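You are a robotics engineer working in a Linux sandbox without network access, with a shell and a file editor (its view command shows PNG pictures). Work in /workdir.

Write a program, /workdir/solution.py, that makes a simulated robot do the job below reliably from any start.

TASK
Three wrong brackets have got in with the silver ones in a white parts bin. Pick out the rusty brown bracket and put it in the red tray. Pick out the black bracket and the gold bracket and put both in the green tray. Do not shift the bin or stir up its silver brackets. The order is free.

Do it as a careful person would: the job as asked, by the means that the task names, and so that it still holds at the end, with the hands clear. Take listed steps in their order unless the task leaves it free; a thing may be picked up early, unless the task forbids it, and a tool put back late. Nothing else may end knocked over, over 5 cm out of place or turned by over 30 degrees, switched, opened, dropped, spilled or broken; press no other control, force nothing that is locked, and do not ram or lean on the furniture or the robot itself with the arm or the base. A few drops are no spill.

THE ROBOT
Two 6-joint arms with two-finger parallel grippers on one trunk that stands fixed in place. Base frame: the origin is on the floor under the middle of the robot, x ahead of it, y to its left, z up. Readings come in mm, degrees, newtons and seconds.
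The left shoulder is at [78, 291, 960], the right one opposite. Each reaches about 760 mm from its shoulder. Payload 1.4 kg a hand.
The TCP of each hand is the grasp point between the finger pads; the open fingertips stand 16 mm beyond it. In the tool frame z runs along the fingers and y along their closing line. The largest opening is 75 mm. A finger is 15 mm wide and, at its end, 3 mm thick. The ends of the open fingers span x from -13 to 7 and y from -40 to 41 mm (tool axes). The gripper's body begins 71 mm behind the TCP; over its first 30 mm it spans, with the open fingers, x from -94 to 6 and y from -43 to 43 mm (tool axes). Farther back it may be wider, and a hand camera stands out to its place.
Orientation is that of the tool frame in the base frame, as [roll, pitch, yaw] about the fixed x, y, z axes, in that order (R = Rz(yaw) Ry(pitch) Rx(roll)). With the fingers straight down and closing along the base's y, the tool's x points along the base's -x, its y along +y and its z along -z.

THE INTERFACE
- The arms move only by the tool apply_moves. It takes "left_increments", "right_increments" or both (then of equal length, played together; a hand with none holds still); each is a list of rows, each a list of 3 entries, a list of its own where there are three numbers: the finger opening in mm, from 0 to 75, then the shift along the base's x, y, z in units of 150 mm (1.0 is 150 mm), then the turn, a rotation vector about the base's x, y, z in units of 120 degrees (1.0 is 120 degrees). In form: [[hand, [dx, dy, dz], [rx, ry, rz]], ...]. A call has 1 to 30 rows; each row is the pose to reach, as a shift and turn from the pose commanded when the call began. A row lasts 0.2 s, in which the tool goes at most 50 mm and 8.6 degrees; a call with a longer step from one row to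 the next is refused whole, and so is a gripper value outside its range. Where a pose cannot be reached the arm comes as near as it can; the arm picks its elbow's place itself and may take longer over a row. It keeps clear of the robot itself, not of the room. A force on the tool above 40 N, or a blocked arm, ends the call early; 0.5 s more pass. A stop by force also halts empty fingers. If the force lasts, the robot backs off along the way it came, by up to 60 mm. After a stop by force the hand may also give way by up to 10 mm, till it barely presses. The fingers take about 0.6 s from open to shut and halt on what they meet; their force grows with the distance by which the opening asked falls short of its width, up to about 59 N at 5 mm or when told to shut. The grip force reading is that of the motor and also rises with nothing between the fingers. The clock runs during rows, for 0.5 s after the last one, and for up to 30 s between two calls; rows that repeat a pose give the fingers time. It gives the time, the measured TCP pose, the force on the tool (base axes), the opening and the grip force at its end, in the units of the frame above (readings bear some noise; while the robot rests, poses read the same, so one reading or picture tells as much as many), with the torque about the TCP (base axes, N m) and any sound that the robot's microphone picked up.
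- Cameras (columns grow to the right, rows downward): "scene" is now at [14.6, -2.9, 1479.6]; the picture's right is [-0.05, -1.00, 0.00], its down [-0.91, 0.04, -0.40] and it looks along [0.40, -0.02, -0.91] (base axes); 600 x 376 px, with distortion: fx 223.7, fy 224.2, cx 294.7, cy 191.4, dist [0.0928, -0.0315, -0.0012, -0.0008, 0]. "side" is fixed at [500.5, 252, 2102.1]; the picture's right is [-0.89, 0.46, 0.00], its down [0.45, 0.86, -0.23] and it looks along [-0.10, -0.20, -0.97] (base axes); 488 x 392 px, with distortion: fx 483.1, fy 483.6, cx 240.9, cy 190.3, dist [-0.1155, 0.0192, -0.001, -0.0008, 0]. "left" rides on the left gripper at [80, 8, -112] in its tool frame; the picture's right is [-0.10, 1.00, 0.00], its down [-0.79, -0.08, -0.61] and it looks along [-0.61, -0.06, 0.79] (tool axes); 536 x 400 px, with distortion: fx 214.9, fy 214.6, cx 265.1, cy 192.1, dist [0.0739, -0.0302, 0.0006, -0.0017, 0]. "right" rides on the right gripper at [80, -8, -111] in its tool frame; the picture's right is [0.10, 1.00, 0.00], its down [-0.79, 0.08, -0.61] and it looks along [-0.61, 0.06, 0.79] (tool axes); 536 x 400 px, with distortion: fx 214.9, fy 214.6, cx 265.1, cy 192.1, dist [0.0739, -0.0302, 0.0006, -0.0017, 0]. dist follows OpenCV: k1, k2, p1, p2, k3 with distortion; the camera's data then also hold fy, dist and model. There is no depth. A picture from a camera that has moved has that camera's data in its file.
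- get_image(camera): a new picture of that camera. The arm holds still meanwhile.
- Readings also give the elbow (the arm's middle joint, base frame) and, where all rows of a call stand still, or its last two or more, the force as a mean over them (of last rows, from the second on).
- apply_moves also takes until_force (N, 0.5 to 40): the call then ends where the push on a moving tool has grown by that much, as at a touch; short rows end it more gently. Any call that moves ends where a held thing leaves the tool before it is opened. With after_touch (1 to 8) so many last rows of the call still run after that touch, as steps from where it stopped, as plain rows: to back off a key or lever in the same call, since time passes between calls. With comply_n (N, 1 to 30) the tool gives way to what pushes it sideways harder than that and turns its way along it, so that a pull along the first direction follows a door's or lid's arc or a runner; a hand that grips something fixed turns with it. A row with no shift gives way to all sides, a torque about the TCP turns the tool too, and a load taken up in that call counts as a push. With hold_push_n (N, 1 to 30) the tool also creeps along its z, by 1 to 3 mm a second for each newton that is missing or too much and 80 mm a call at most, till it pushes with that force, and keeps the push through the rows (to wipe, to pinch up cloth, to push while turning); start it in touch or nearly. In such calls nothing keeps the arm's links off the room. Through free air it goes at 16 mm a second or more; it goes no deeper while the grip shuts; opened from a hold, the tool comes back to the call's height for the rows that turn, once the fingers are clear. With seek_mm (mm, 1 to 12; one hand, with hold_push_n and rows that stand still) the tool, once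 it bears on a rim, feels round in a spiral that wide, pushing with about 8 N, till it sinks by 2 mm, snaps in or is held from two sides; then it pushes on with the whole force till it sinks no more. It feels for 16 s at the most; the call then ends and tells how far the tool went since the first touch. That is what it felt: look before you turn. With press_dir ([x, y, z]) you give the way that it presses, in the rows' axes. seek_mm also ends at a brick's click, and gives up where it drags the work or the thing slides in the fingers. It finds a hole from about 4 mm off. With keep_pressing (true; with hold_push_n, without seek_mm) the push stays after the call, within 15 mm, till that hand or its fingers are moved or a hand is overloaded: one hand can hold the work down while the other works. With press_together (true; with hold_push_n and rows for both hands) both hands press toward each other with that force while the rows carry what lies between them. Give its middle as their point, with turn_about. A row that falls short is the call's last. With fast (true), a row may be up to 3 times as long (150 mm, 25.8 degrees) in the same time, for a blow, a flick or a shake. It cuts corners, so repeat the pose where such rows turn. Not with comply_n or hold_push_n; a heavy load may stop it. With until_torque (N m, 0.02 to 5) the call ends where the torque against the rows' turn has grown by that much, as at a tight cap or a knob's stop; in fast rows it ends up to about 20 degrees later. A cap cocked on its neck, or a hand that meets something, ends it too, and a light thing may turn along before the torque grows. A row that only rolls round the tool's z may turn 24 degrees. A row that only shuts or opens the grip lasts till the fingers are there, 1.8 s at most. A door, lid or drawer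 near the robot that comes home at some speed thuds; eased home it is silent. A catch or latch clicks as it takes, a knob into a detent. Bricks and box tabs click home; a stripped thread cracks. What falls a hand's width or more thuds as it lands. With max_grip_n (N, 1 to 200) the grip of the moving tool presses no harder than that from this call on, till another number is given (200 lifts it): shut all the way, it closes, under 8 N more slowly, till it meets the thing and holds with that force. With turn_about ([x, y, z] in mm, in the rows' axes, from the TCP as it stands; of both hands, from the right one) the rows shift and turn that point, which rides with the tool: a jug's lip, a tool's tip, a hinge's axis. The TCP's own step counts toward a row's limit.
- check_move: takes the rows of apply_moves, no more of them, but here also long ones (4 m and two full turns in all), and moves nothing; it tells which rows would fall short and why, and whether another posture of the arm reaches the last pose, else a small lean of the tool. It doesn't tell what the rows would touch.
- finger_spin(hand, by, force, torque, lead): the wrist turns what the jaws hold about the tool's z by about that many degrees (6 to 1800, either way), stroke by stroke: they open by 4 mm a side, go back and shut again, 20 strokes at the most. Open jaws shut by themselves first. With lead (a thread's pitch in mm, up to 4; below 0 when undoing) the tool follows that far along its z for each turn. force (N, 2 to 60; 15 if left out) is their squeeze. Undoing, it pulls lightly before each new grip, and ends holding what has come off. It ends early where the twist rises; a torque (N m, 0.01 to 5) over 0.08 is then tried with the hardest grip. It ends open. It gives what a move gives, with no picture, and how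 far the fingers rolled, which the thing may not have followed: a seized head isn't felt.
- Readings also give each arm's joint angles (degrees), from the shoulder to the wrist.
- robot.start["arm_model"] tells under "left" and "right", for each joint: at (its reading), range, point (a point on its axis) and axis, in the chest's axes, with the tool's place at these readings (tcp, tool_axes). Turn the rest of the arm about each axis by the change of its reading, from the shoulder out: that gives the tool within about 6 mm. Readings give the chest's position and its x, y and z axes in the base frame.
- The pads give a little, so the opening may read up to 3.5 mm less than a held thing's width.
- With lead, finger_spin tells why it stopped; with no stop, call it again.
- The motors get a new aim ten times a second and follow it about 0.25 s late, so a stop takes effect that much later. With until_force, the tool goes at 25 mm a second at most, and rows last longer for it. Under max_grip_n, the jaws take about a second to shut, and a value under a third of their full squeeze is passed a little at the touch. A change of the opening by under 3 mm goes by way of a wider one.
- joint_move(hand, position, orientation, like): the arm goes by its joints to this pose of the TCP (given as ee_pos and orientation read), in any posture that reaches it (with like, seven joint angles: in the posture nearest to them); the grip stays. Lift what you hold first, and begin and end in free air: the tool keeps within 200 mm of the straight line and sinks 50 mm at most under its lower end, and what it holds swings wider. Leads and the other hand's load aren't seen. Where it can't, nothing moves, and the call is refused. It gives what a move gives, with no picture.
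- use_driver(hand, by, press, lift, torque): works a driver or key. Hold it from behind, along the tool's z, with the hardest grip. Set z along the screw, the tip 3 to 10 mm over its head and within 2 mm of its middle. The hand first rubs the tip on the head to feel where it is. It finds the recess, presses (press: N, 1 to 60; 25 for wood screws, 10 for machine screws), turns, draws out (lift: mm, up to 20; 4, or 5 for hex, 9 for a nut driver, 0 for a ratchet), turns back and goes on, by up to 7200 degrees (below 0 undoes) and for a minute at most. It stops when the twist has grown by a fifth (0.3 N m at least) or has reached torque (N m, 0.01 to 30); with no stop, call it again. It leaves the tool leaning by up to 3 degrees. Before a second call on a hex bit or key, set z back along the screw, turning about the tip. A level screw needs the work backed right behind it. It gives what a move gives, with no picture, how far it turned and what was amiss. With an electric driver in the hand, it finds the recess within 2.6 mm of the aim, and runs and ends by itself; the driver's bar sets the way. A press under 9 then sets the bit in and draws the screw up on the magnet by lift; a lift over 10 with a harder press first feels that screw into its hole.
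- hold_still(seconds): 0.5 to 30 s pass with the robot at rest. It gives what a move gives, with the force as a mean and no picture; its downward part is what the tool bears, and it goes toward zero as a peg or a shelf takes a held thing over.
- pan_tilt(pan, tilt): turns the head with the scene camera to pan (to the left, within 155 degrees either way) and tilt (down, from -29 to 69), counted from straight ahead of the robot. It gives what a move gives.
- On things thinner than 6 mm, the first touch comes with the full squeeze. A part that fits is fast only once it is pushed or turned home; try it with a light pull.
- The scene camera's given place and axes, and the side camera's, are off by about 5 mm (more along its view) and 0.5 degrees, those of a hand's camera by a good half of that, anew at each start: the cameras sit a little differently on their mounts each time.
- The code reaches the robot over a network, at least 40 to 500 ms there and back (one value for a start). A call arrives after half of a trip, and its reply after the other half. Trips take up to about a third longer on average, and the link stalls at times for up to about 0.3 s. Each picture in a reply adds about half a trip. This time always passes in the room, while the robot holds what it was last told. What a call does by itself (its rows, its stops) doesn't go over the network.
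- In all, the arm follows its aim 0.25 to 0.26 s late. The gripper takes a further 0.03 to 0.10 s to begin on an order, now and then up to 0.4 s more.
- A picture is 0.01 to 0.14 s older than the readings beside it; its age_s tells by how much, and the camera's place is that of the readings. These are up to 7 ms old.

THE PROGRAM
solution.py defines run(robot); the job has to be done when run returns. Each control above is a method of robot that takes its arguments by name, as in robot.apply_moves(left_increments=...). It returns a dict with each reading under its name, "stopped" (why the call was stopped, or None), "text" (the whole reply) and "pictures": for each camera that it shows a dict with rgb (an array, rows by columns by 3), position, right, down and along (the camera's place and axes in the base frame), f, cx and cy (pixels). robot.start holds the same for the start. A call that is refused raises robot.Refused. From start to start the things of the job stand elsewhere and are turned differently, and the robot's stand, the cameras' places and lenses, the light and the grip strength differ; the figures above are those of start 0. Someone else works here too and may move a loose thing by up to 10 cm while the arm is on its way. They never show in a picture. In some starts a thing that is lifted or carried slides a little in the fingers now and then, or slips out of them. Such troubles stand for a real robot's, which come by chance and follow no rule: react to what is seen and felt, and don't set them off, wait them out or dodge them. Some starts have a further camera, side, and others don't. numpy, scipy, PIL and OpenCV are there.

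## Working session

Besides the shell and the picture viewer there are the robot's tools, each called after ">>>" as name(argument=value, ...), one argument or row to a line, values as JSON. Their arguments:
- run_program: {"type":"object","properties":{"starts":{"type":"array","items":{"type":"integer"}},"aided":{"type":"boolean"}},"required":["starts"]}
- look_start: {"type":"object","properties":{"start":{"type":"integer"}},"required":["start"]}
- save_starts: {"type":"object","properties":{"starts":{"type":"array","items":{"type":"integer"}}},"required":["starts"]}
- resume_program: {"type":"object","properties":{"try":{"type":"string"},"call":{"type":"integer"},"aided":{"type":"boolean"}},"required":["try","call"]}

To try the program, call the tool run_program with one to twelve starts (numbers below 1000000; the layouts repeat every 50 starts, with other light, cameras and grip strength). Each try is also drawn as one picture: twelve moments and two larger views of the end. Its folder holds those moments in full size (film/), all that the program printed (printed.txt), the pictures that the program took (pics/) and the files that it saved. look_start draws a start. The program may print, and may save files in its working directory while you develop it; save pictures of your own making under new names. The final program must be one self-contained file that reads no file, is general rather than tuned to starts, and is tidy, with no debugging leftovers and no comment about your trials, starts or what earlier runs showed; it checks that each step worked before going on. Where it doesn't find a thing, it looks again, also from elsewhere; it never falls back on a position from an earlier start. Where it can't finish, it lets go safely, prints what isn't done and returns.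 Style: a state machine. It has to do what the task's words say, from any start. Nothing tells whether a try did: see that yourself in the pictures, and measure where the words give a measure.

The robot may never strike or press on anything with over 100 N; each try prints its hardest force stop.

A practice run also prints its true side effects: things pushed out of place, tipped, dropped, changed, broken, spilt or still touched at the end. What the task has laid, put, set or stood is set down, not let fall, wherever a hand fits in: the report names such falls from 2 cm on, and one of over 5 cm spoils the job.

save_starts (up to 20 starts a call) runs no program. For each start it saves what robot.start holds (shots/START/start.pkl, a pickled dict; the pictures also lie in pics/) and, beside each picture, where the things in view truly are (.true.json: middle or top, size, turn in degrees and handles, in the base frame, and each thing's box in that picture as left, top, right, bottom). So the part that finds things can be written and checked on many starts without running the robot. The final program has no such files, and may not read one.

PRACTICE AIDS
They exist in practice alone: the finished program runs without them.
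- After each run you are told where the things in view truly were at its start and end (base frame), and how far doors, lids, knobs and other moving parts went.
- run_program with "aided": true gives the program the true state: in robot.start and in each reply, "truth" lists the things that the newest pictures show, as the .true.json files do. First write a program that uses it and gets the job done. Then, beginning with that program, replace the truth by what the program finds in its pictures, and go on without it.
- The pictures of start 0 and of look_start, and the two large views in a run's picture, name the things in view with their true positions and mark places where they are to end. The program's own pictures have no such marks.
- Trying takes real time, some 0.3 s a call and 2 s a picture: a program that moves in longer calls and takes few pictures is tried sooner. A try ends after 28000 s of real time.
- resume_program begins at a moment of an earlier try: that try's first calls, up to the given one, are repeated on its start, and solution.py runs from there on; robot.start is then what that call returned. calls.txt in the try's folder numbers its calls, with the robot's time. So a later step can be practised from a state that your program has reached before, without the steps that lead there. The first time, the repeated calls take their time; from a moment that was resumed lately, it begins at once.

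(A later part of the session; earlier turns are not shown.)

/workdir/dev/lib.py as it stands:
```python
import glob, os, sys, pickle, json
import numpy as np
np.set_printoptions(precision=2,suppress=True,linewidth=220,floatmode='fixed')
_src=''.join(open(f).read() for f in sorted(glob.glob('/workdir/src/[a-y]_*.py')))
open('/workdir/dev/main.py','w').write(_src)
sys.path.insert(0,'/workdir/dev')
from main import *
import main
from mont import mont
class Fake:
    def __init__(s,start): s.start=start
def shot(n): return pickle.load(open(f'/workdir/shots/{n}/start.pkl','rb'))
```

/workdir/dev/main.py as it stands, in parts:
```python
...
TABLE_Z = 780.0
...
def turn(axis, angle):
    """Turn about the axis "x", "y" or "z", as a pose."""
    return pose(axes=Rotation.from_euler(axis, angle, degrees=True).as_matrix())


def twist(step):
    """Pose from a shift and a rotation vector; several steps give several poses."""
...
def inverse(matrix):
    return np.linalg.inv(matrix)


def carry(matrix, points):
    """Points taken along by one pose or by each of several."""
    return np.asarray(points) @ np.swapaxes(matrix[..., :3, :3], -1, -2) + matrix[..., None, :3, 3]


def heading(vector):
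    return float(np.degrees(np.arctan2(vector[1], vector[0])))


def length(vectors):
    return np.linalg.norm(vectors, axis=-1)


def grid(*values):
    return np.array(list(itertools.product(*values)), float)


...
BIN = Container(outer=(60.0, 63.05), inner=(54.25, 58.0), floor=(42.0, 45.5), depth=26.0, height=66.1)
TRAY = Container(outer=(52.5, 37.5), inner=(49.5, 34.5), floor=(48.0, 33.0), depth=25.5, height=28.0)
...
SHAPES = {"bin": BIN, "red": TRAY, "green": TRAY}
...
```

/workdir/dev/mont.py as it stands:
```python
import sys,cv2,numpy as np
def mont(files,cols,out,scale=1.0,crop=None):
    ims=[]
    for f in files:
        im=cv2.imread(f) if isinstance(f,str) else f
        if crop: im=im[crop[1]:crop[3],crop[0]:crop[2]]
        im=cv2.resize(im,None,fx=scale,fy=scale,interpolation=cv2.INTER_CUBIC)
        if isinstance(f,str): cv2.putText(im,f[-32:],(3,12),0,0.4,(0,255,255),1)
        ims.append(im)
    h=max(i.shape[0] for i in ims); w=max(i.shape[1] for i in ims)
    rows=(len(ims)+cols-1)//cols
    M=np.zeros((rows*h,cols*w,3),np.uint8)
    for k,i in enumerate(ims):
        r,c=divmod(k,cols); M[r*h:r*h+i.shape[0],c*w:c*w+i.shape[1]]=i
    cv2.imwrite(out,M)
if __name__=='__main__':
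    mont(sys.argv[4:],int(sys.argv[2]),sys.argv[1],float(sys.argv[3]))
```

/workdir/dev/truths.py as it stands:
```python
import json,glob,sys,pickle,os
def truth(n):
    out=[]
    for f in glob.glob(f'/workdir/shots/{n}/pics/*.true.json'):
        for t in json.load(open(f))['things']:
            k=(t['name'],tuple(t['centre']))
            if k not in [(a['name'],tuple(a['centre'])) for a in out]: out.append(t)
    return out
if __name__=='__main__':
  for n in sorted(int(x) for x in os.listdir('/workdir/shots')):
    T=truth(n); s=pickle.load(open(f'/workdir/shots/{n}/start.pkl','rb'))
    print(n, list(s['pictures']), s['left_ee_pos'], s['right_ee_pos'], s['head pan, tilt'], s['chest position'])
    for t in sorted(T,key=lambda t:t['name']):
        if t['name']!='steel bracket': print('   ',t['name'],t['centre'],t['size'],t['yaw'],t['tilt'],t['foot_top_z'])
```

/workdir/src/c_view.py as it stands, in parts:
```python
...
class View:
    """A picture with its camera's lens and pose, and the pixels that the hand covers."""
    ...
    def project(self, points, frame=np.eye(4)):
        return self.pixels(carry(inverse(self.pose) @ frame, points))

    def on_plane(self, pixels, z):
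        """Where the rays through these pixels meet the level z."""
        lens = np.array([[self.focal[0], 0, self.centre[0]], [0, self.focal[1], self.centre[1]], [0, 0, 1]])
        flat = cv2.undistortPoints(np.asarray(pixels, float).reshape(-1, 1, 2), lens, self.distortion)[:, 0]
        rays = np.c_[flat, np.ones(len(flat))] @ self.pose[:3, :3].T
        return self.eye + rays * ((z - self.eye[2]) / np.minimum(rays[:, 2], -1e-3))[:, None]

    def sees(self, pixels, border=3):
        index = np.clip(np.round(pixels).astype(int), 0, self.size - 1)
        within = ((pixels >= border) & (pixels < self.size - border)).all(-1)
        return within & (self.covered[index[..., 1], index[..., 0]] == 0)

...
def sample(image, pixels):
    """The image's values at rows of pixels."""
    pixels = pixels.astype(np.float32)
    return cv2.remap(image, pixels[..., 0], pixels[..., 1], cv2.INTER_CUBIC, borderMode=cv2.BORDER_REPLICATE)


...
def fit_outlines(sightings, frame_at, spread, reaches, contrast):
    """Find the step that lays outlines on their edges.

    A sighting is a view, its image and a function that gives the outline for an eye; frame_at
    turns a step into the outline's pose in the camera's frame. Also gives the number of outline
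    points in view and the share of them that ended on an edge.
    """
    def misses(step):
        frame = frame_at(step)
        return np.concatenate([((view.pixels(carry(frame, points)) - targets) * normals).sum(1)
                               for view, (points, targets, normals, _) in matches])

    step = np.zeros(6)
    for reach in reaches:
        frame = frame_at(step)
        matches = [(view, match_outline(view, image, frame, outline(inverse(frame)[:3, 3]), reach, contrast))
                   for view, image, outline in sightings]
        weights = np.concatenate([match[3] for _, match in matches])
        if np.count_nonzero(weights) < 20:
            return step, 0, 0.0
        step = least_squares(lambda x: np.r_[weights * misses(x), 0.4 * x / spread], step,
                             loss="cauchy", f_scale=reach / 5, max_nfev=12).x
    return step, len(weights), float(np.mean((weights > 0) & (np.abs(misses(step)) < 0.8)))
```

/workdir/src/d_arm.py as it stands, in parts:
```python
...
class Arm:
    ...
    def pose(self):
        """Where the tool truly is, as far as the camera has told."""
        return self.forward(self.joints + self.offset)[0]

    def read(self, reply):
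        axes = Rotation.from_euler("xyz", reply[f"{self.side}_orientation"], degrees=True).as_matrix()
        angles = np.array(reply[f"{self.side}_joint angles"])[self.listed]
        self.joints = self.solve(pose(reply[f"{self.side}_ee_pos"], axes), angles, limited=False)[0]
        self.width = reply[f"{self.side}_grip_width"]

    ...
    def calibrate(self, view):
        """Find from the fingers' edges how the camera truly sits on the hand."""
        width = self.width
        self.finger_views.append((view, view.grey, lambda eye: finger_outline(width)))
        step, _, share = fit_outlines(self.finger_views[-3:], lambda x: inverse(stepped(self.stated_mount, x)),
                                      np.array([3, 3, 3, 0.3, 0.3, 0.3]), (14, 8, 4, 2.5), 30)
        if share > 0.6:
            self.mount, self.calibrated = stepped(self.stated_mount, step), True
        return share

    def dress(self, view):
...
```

View /workdir/view/a.png

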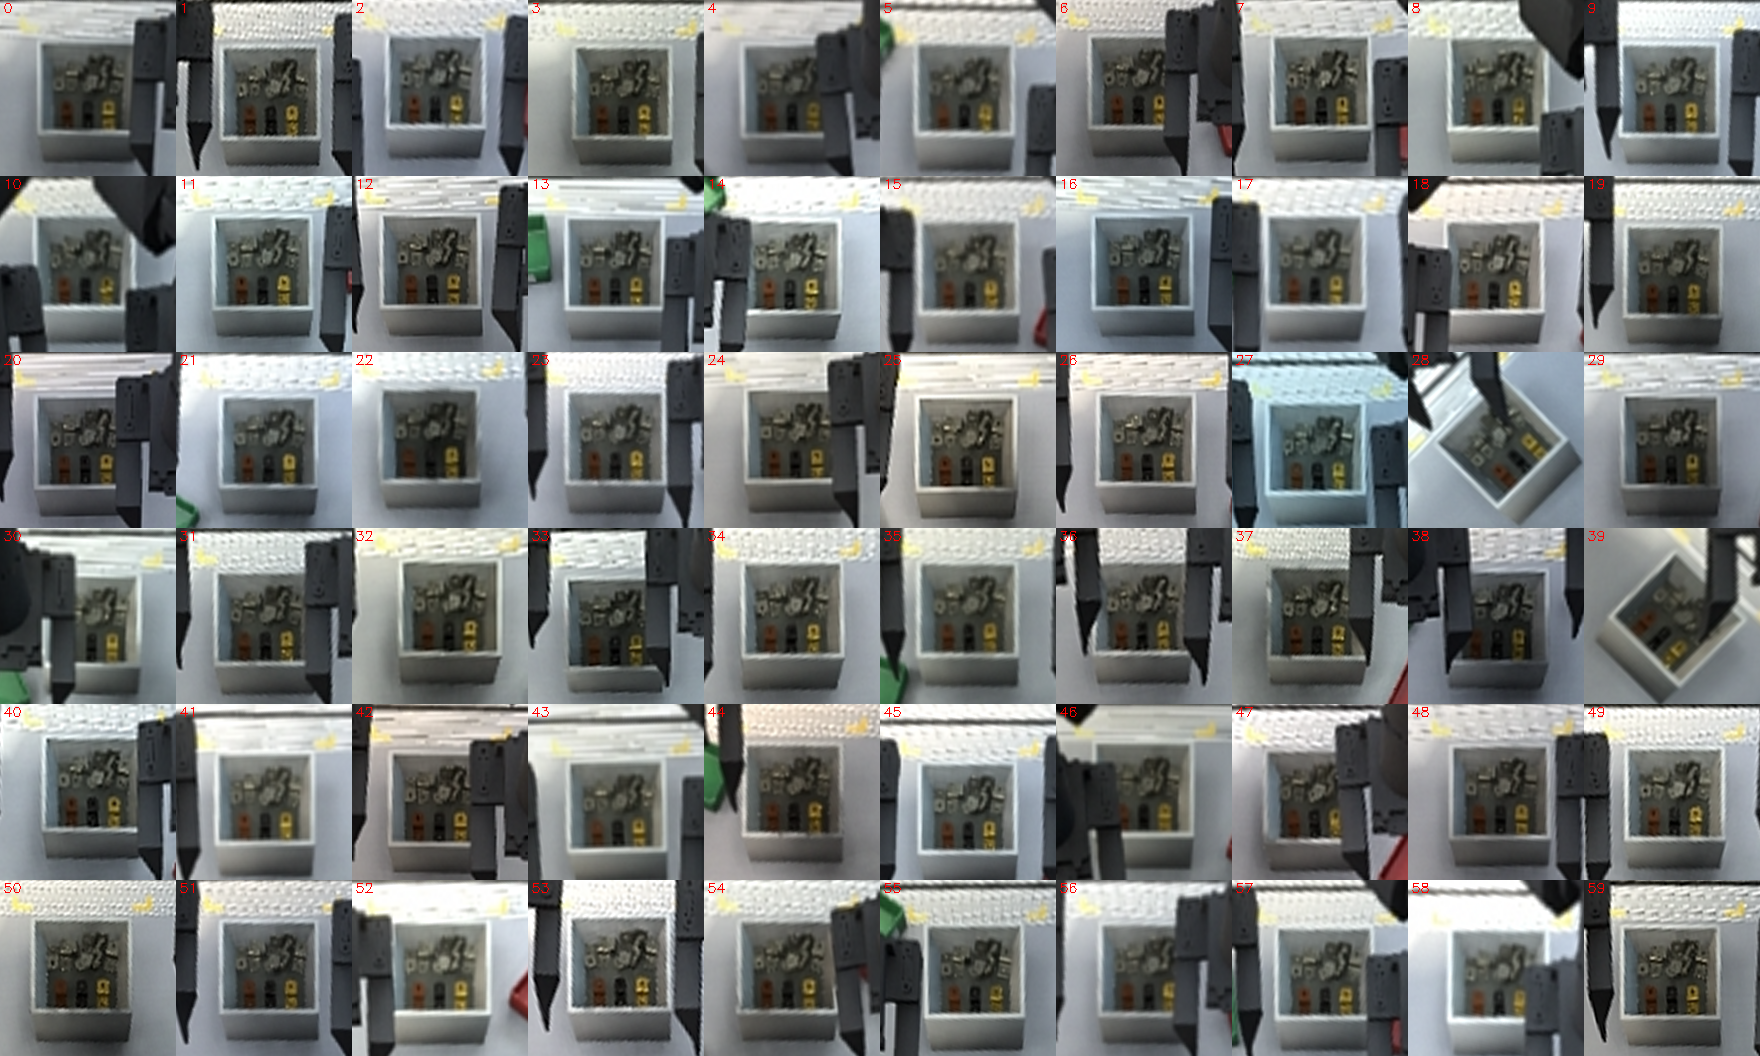

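```bash
cd /workdir/src && python - <<'EOF'
s=open('c_view.py').read()
s=s.replace('''    turns a step into the outline's pose in the camera's frame. Also gives the number of outline
    points in view and the share of them that ended on an edge.
''','''    turns a step into the outline's pose in the camera's frame. Also gives the number of outline
    points in view and how well they ended on edges, from 0 to 1.
''').replace("float(np.mean((weights > 0) & (np.abs(misses(step)) < 0.8)))","float(np.mean((weights > 0) * np.exp(-(misses(step) / 0.8) ** 2)))")
open('c_view.py','w').write(s)
s=open('d_arm.py').read()
s=s.replace("step, _, share =","step, _, quality =").replace("if share > 0.6:","if quality > 0.5:").replace("        return share\n","        return quality\n")
open('d_arm.py','w').write(s)
EOF
cat > e_find.py <<'EOF'
# ------------------------------------------------------------------- finding the bin and trays

WORK_RADIUS = 800.0     # nothing farther from the robot belongs to the job


def rim_level(name):
    return TABLE_Z + SHAPES[name].height


def spot_bins(view, centre, radius, levels=(0,)):
    """Rough poses of bright square rims with a darker inside near a point, the clearest first."""
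    step, inward, half = 2.5, 3, round(np.mean(BIN.outer + BIN.inner) / 2.5)
    span = np.arange(-radius - 70, radius + 70, step)
    plane = np.stack([*np.meshgrid(span, span, indexing="ij"), np.zeros((len(span),) * 2)], -1)
    brightness, found = np.log(view.grey + 15), []
    for yaw, level in grid(np.arange(0, 90, 6), levels):
        frame = pose((*centre[:2], rim_level("bin") + level)) @ turn("z", yaw)
        pixels = view.project(plane, frame)
        image, seen = cv2.GaussianBlur(sample(brightness, pixels), (0, 0), 0.8), view.sees(pixels)
        sides = []
        for axis, sign in itertools.product((0, 1), (-1, 1)):
            drop = np.clip(image - np.roll(image, sign * inward, axis), -0.15, 0.25)
            drop *= seen & np.roll(seen, sign * inward, axis)
            sides.append(np.roll(cv2.blur(drop, (41, 1) if axis == 0 else (1, 41)), -sign * half, axis))
        score = np.mean(sides, 0) + np.min(sides, 0) / 2
        score *= (length(plane) < radius) & (length(carry(frame, plane)[..., :2]) < WORK_RADIUS)
        best = np.unravel_index(score.argmax(), score.shape)
        found.append((score[best], frame @ pose(plane[best])))
    distinct = []
    for score, frame in sorted(found, key=lambda item: -item[0]):
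        if score > 0.1 and all(length(frame[:2, 3] - other[:2, 3]) > 25 for other in distinct):
            distinct.append(frame)
    return distinct[:3]


def tray_colour(view, name):
    """How much of a tray's colour each pixel has, in grey levels."""
    red, green, blue = np.moveaxis(view.rgb, -1, 0)
    return red - np.maximum(green, blue) if name == "red" else green - np.maximum(red, blue)


def spot_tray(view, name):
    """Rough pose of the red or the green tray from its patch of colour, or None."""
    red, green, blue = np.moveaxis(view.rgb, -1, 0)
    strong = tray_colour(view, name) > (0.35 if name == "red" else 0.16) * view.rgb.max(2) + 4
    if name == "red":
        strong &= green - blue < 0.25 * (red - blue)
    strong = cv2.morphologyEx((strong & (view.covered == 0)).astype(np.uint8), cv2.MORPH_OPEN, np.ones((2, 2)))
    best, best_misfit = None, 1.0
    for contour in cv2.findContours(strong, cv2.RETR_EXTERNAL, cv2.CHAIN_APPROX_NONE)[0]:
        if len(contour) < 24:
            continue
        patch = view.on_plane(cv2.convexHull(contour), TABLE_Z + TRAY.height / 2)[:, :2].astype(np.float32)
        middle, sides, yaw = cv2.minAreaRect(patch)
        misfit = abs(np.log(max(cv2.contourArea(patch), 1) / (4.8 * np.prod(TRAY.outer))))
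        if misfit < best_misfit and length(middle) < WORK_RADIUS:
            best = pose((*middle, rim_level(name))) @ turn("z", yaw if sides[0] > sides[1] else yaw + 90)
            best_misfit = misfit
    return best


def fit_container(view, name, guess, reaches, tilt):
    """Pose of the bin or a tray from its edges near a guess, and the quality of that fit."""
    if name == "bin":
        sighting = (view, view.grey, bin_outline)
    else:
        sighting = (view, tray_colour(view, name), tray_outline)
    start = inverse(view.pose) @ guess
    spread = np.array([20, 20, 2 + 3 * tilt, tilt, tilt, 15])
    step, count, quality = fit_outlines([sighting], lambda x: start @ twist(x), spread, reaches, 20)
    return guess @ twist(step), quality * min(count / 70, 1)


def measure_container(view, name, guess, tilt):
    """Exact pose of the bin or a tray in a hand camera's view, or None.

    The guess is tried first; tilt tells by how many degrees the view's pose may be off.
    """
    fits = [] if guess is None else [fit_container(view, name, guess, (6, 3, 2), tilt)]
    if not fits or fits[0][1] < 0.7 or tilt > 1:
        if name == "bin":
            centre = view.on_plane([view.centre - (0, 80)], rim_level(name))[0] if guess is None else guess[:3, 3]
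            rough, yaws = spot_bins(view, centre, 130, (-20, 0, 20) if tilt > 1 else (0,)), (0, 90)
        else:
            rough, yaws = [spot_tray(view, name)], (0, 30, 60, 90, -60, -30)
        fits += [fit_container(view, name, frame @ turn("z", yaw), (12, 8, 5, 3, 2), tilt)
                 for frame in rough if frame is not None for yaw in yaws]
    frame, quality = max(fits, key=lambda fit: fit[1], default=(None, 0))
    if quality < 0.5:
        return None
    return frame @ turn("z", 180) if guess is not None and frame[:3, 0] @ guess[:3, 0] < 0 else frame


EOF
cd /workdir && cat > dev/t5.py <<'EOF'
from lib import *
from truths import truth
import time
for n in range(0,60):
    s=shot(n); v=View(s['pictures']['scene'])
    T=truth(n)
    b=min([t for t in T if t['name']=='white parts bin'],key=lambda t:t['centre'][0])
    pan=np.radians(s['head pan, tilt'][0])
    t=time.time(); c=spot_bins(v,450*np.array([np.cos(pan),np.sin(pan)]),350); t=time.time()-t
    out=[n,round(t,1),len(c)]+[np.r_[f[:2,3]-b['centre'][:2],(heading(f[:3,0])-b['yaw']+45)%90-45].round() for f in c]
    for name,tn in (('red','reject tray'),('green','pass tray')):
        f=spot_tray(v,name); tt=[t for t in T if t['name']==tn][0]
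        out+=[name,None if f is None else np.r_[f[:2,3]-tt['centre'][:2],(heading(f[:3,0])-tt['yaw']+90)%180-90].round()]
    print(*out)
EOF
python dev/t5.py
```

```text
0 1.1 3 [-41.00 -24.00   0.00] [  5.00 -44.00   6.00] [-34.00 266.00 -30.00] red None green [ 2.00 -3.00  1.00]
1 1.1 3 [-5.00 -6.00  0.00] [143.00 199.00 -18.00] [  95.00 -219.00  -36.00] red None green None
2 1.0 3 [10.00  6.00  0.00] [ 104.00 -213.00   36.00] [ -11.00 -207.00   18.00] red None green None
3 1.4 3 [-4.00 -9.00  0.00] [107.00 298.00 -42.00] [ -45.00 -241.00   42.00] red None green [-10.00 -10.00  23.00]
4 1.0 3 [ -0.00 -12.00   0.00] [-102.00  175.00   18.00] [144.00 267.00 -12.00] red None green [-4.00 -2.00  1.00]
5 1.0 3 [2.00 6.00 0.00] [ 165.00 -101.00  -30.00] [ 69.00 255.00 -18.00] red None green [ 20.00 -11.00 -84.00]
6 0.9 3 [ 9.00 -2.00  0.00] [-30.00   1.00  -6.00] [141.00 301.00  36.00] red None green None
7 0.7 3 [10.00 -2.00  0.00] [178.00 270.00 -24.00] [ 189.00 -103.00  -18.00] red None green [8.00 2.00 0.00]
8 0.7 3 [7.00 0.00 0.00] [-30.00 223.00 -12.00] [ 164.00 -114.00  -42.00] red None green None
9 0.8 3 [-0.00  1.00  0.00] [309.00 111.00  12.00] [172.00 224.00 -30.00] red None green None
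10 1.0 3 [5.00 2.00 0.00] [  4.00 200.00  36.00] [176.00 -85.00 -42.00] red None green None
11 1.1 3 [3.00 2.00 0.00] [ 286.00 -137.00   42.00] [  64.00 -209.00   36.00] red None green None
12 1.0 3 [ 5.00 13.00  0.00] [-72.00 212.00  12.00] [ 118.00 -181.00  -42.00] red None green [  6.00 -11.00 -89.00]
13 1.1 3 [2.00 5.00 0.00] [ 27.00 127.00  12.00] [ 142.00 -145.00  -12.00] red None green [  5.00 -25.00  85.00]
14 0.9 3 [-0.00 42.00 -6.00] [ 83.00 152.00 -36.00] [199.00  91.00 -24.00] red None green None
15 0.6 3 [-1.00 -0.00  0.00] [181.00 195.00  18.00] [ 170.00 -107.00  -30.00] red None green None
16 0.9 3 [4.00 2.00 0.00] [  68.00 -206.00   30.00] [-76.00 230.00  24.00] red None green [-12.00   3.00  -6.00]
17 0.8 3 [5.00 6.00 0.00] [257.00  99.00  18.00] [ 94.00 220.00 -18.00] red [ -9.00  22.00 -57.00] green None
18 0.7 3 [164.00  79.00  24.00] [-24.00 147.00 -12.00] [ 0.00  9.00 -6.00] red [-1.00 -1.00  1.00] green None
19 0.7 3 [-7.00  1.00  0.00] [-63.00  -6.00 -24.00] [221.00 177.00  12.00] red None green None
20 0.6 3 [-0.00 -6.00  0.00] [187.00 256.00 -18.00] [227.00 246.00 -24.00] red [-6.00 -9.00 -3.00] green None
21 0.6 3 [-1.00 -5.00  0.00] [-55.00 -10.00 -24.00] [180.00 246.00 -42.00] red [-2.00 -6.00 -1.00] green [  1.00 -10.00  -1.00]
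22 0.7 2 [ 9.00 12.00  0.00] [ -2.00 172.00  36.00] red [-12.00  18.00   3.00] green [ 5.00 15.00  0.00]
23 1.0 3 [5.00 3.00 0.00] [-77.00 199.00 -12.00] [-53.00 206.00  12.00] red [-20.00  -5.00  89.00] green [  4.00 -10.00   2.00]
24 0.9 3 [-35.00 -22.00   0.00] [  9.00 -18.00   6.00] [105.00 206.00  18.00] red None green [ 2.00 -3.00  0.00]
25 0.8 3 [-3.00  1.00  0.00] [151.00 234.00  30.00] [  37.00 -302.00   24.00] red None green [-6.00  2.00 -1.00]
26 0.8 3 [ 1.00 -0.00  0.00] [-73.00 215.00  12.00] [155.00 256.00 -18.00] red [ 1.00 -3.00 -1.00] green [ -5.00 -21.00  -3.00]
27 0.9 3 [-7.00  7.00  0.00] [-125.00  190.00   12.00] [ 147.00 -113.00   36.00] red None green [-17.00  -6.00   0.00]
28 0.8 3 [-1.00 -3.00  3.00] [  61.00 -253.00   -3.00] [-189.00  -41.00  -45.00] red [-2.00 -5.00 -1.00] green None
29 0.8 3 [-1.00  4.00  0.00] [-56.00  -5.00 -24.00] [ 204.00 -265.00   30.00] red [-4.00 -2.00  0.00] green None
30 0.7 3 [-3.00 -5.00  0.00] [-52.00  -7.00   6.00] [ 36.00 106.00 -12.00] red [-6.00 -4.00 -0.00] green None
31 1.0 3 [-42.00 -25.00   0.00] [ -1.00 -28.00  -6.00] [-234.00  -88.00    6.00] red [ -9.00 -28.00  19.00] green [-17.00 -11.00  -2.00]
32 0.9 3 [ 13.00 -12.00   0.00] [228.00 257.00 -36.00] [-45.00 -15.00 -24.00] red [  9.00 -20.00   0.00] green None
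33 0.8 3 [-8.00 -9.00  0.00] [188.00 209.00  42.00] [324.00 -86.00 -42.00] red None green [-14.00   6.00   0.00]
34 0.8 3 [10.00 -1.00  0.00] [141.00 251.00 -24.00] [-45.00 212.00 -42.00] red [ 13.00 -14.00   2.00] green None
35 0.7 3 [10.00  0.00  0.00] [-85.00 132.00  18.00] [220.00 270.00 -42.00] red None green [10.00 -0.00  0.00]
36 1.0 3 [14.00 24.00  6.00] [ 12.00 -23.00   0.00] [ -79.00 -229.00   12.00] red [10.00 -3.00 -1.00] green None
37 0.9 3 [ 5.00 -7.00  0.00] [-46.00  -3.00 -18.00] [-27.00 230.00  42.00] red [ 4.00  1.00 -2.00] green [8.00 1.00 0.00]
38 0.9 3 [2.00 7.00 0.00] [-62.00   4.00  18.00] [394.00  49.00 -42.00] red None green None
39 0.7 3 [-2.00 -5.00  3.00] [ -42.00 -196.00  -21.00] [-142.00 -154.00   39.00] red [ -6.00 -10.00  -0.00] green [-5.00 -6.00  1.00]
40 1.0 3 [ 15.00 -51.00   6.00] [-220.00  262.00    0.00] [171.00 269.00 -18.00] red [ 9.00 -9.00 -3.00] green [  4.00 -20.00  -2.00]
41 1.2 3 [-5.00  2.00  0.00] [-113.00  196.00   12.00] [ 49.00 178.00 -12.00] red [-9.00 -1.00 -0.00] green None
42 0.9 3 [ -8.00 -10.00   0.00] [175.00 250.00 -24.00] [289.00 -90.00 -42.00] red None green [-8.00 -9.00 -2.00]
43 0.8 3 [-15.00   1.00   0.00] [284.00  25.00  18.00] [ -72.00 -203.00   36.00] red None green None
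44 0.9 3 [ 4.00 -3.00  0.00] [ 14.00  31.00 -18.00] [265.00 233.00  42.00] red [ 1.00 -4.00 -0.00] green [ 4.00 -3.00  1.00]
45 0.8 3 [-18.00   3.00   0.00] [ 90.00 231.00 -18.00] [  78.00 -232.00   36.00] red [-18.00  -2.00   1.00] green None
46 1.0 3 [ 5.00 18.00  0.00] [196.00  59.00  30.00] [274.00  87.00  36.00] red [-10.00 -19.00 -89.00] green None
47 1.0 3 [-3.00 -1.00  0.00] [ -99.00 -137.00  -18.00] [ 105.00 -143.00   42.00] red [-16.00  15.00   1.00] green [-5.00  8.00  1.00]
48 0.8 3 [ 3.00 -5.00  0.00] [  88.00 -195.00  -30.00] [ -9.00 228.00 -42.00] red None green None
49 0.9 3 [ 1.00 -3.00  0.00] [ 90.00 211.00  36.00] [309.00 -37.00 -18.00] red None green [ -9.00 -12.00  -1.00]
50 0.9 3 [ 5.00 10.00  0.00] [-50.00   3.00 -18.00] [-93.00 217.00  36.00] red [ 4.00  5.00 -1.00] green [6.00 7.00 2.00]
51 1.0 3 [ 3.00 -5.00  0.00] [253.00 215.00  18.00] [213.00 224.00 -30.00] red None green None
52 1.0 3 [ 1.00 -4.00  0.00] [ 3.00 28.00 -6.00] [ 96.00 181.00 -30.00] red None green None
53 1.0 3 [ 8.00 -3.00  0.00] [-27.00 244.00 -18.00] [245.00 244.00 -24.00] red [  3.00 -26.00  -2.00] green [6.00 7.00 2.00]
54 1.0 3 [-98.00 183.00  24.00] [316.00  44.00   0.00] [ 11.00 -38.00  12.00] red None green [ 4.00  1.00 -2.00]
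55 0.8 3 [-2.00 -7.00  0.00] [-129.00 -242.00   36.00] [ -5.00 152.00 -12.00] red [-14.00  -5.00  -1.00] green [ 23.00 -25.00  81.00]
56 1.0 3 [-0.00 -8.00  0.00] [-39.00 -10.00  -6.00] [167.00 259.00 -30.00] red None green None
57 0.9 3 [-3.00 -9.00  0.00] [ 65.00 172.00  -6.00] [ 235.00 -103.00   42.00] red None green [-14.00  -9.00  -0.00]
58 0.9 3 [-6.00  0.00  0.00] [-52.00 -15.00  -6.00] [-120.00  211.00   12.00] red None green [-8.00 -3.00 -2.00]
59 1.1 3 [-5.00  5.00  0.00] [251.00 220.00  18.00] [ 88.00 171.00  12.00] red None green None
```

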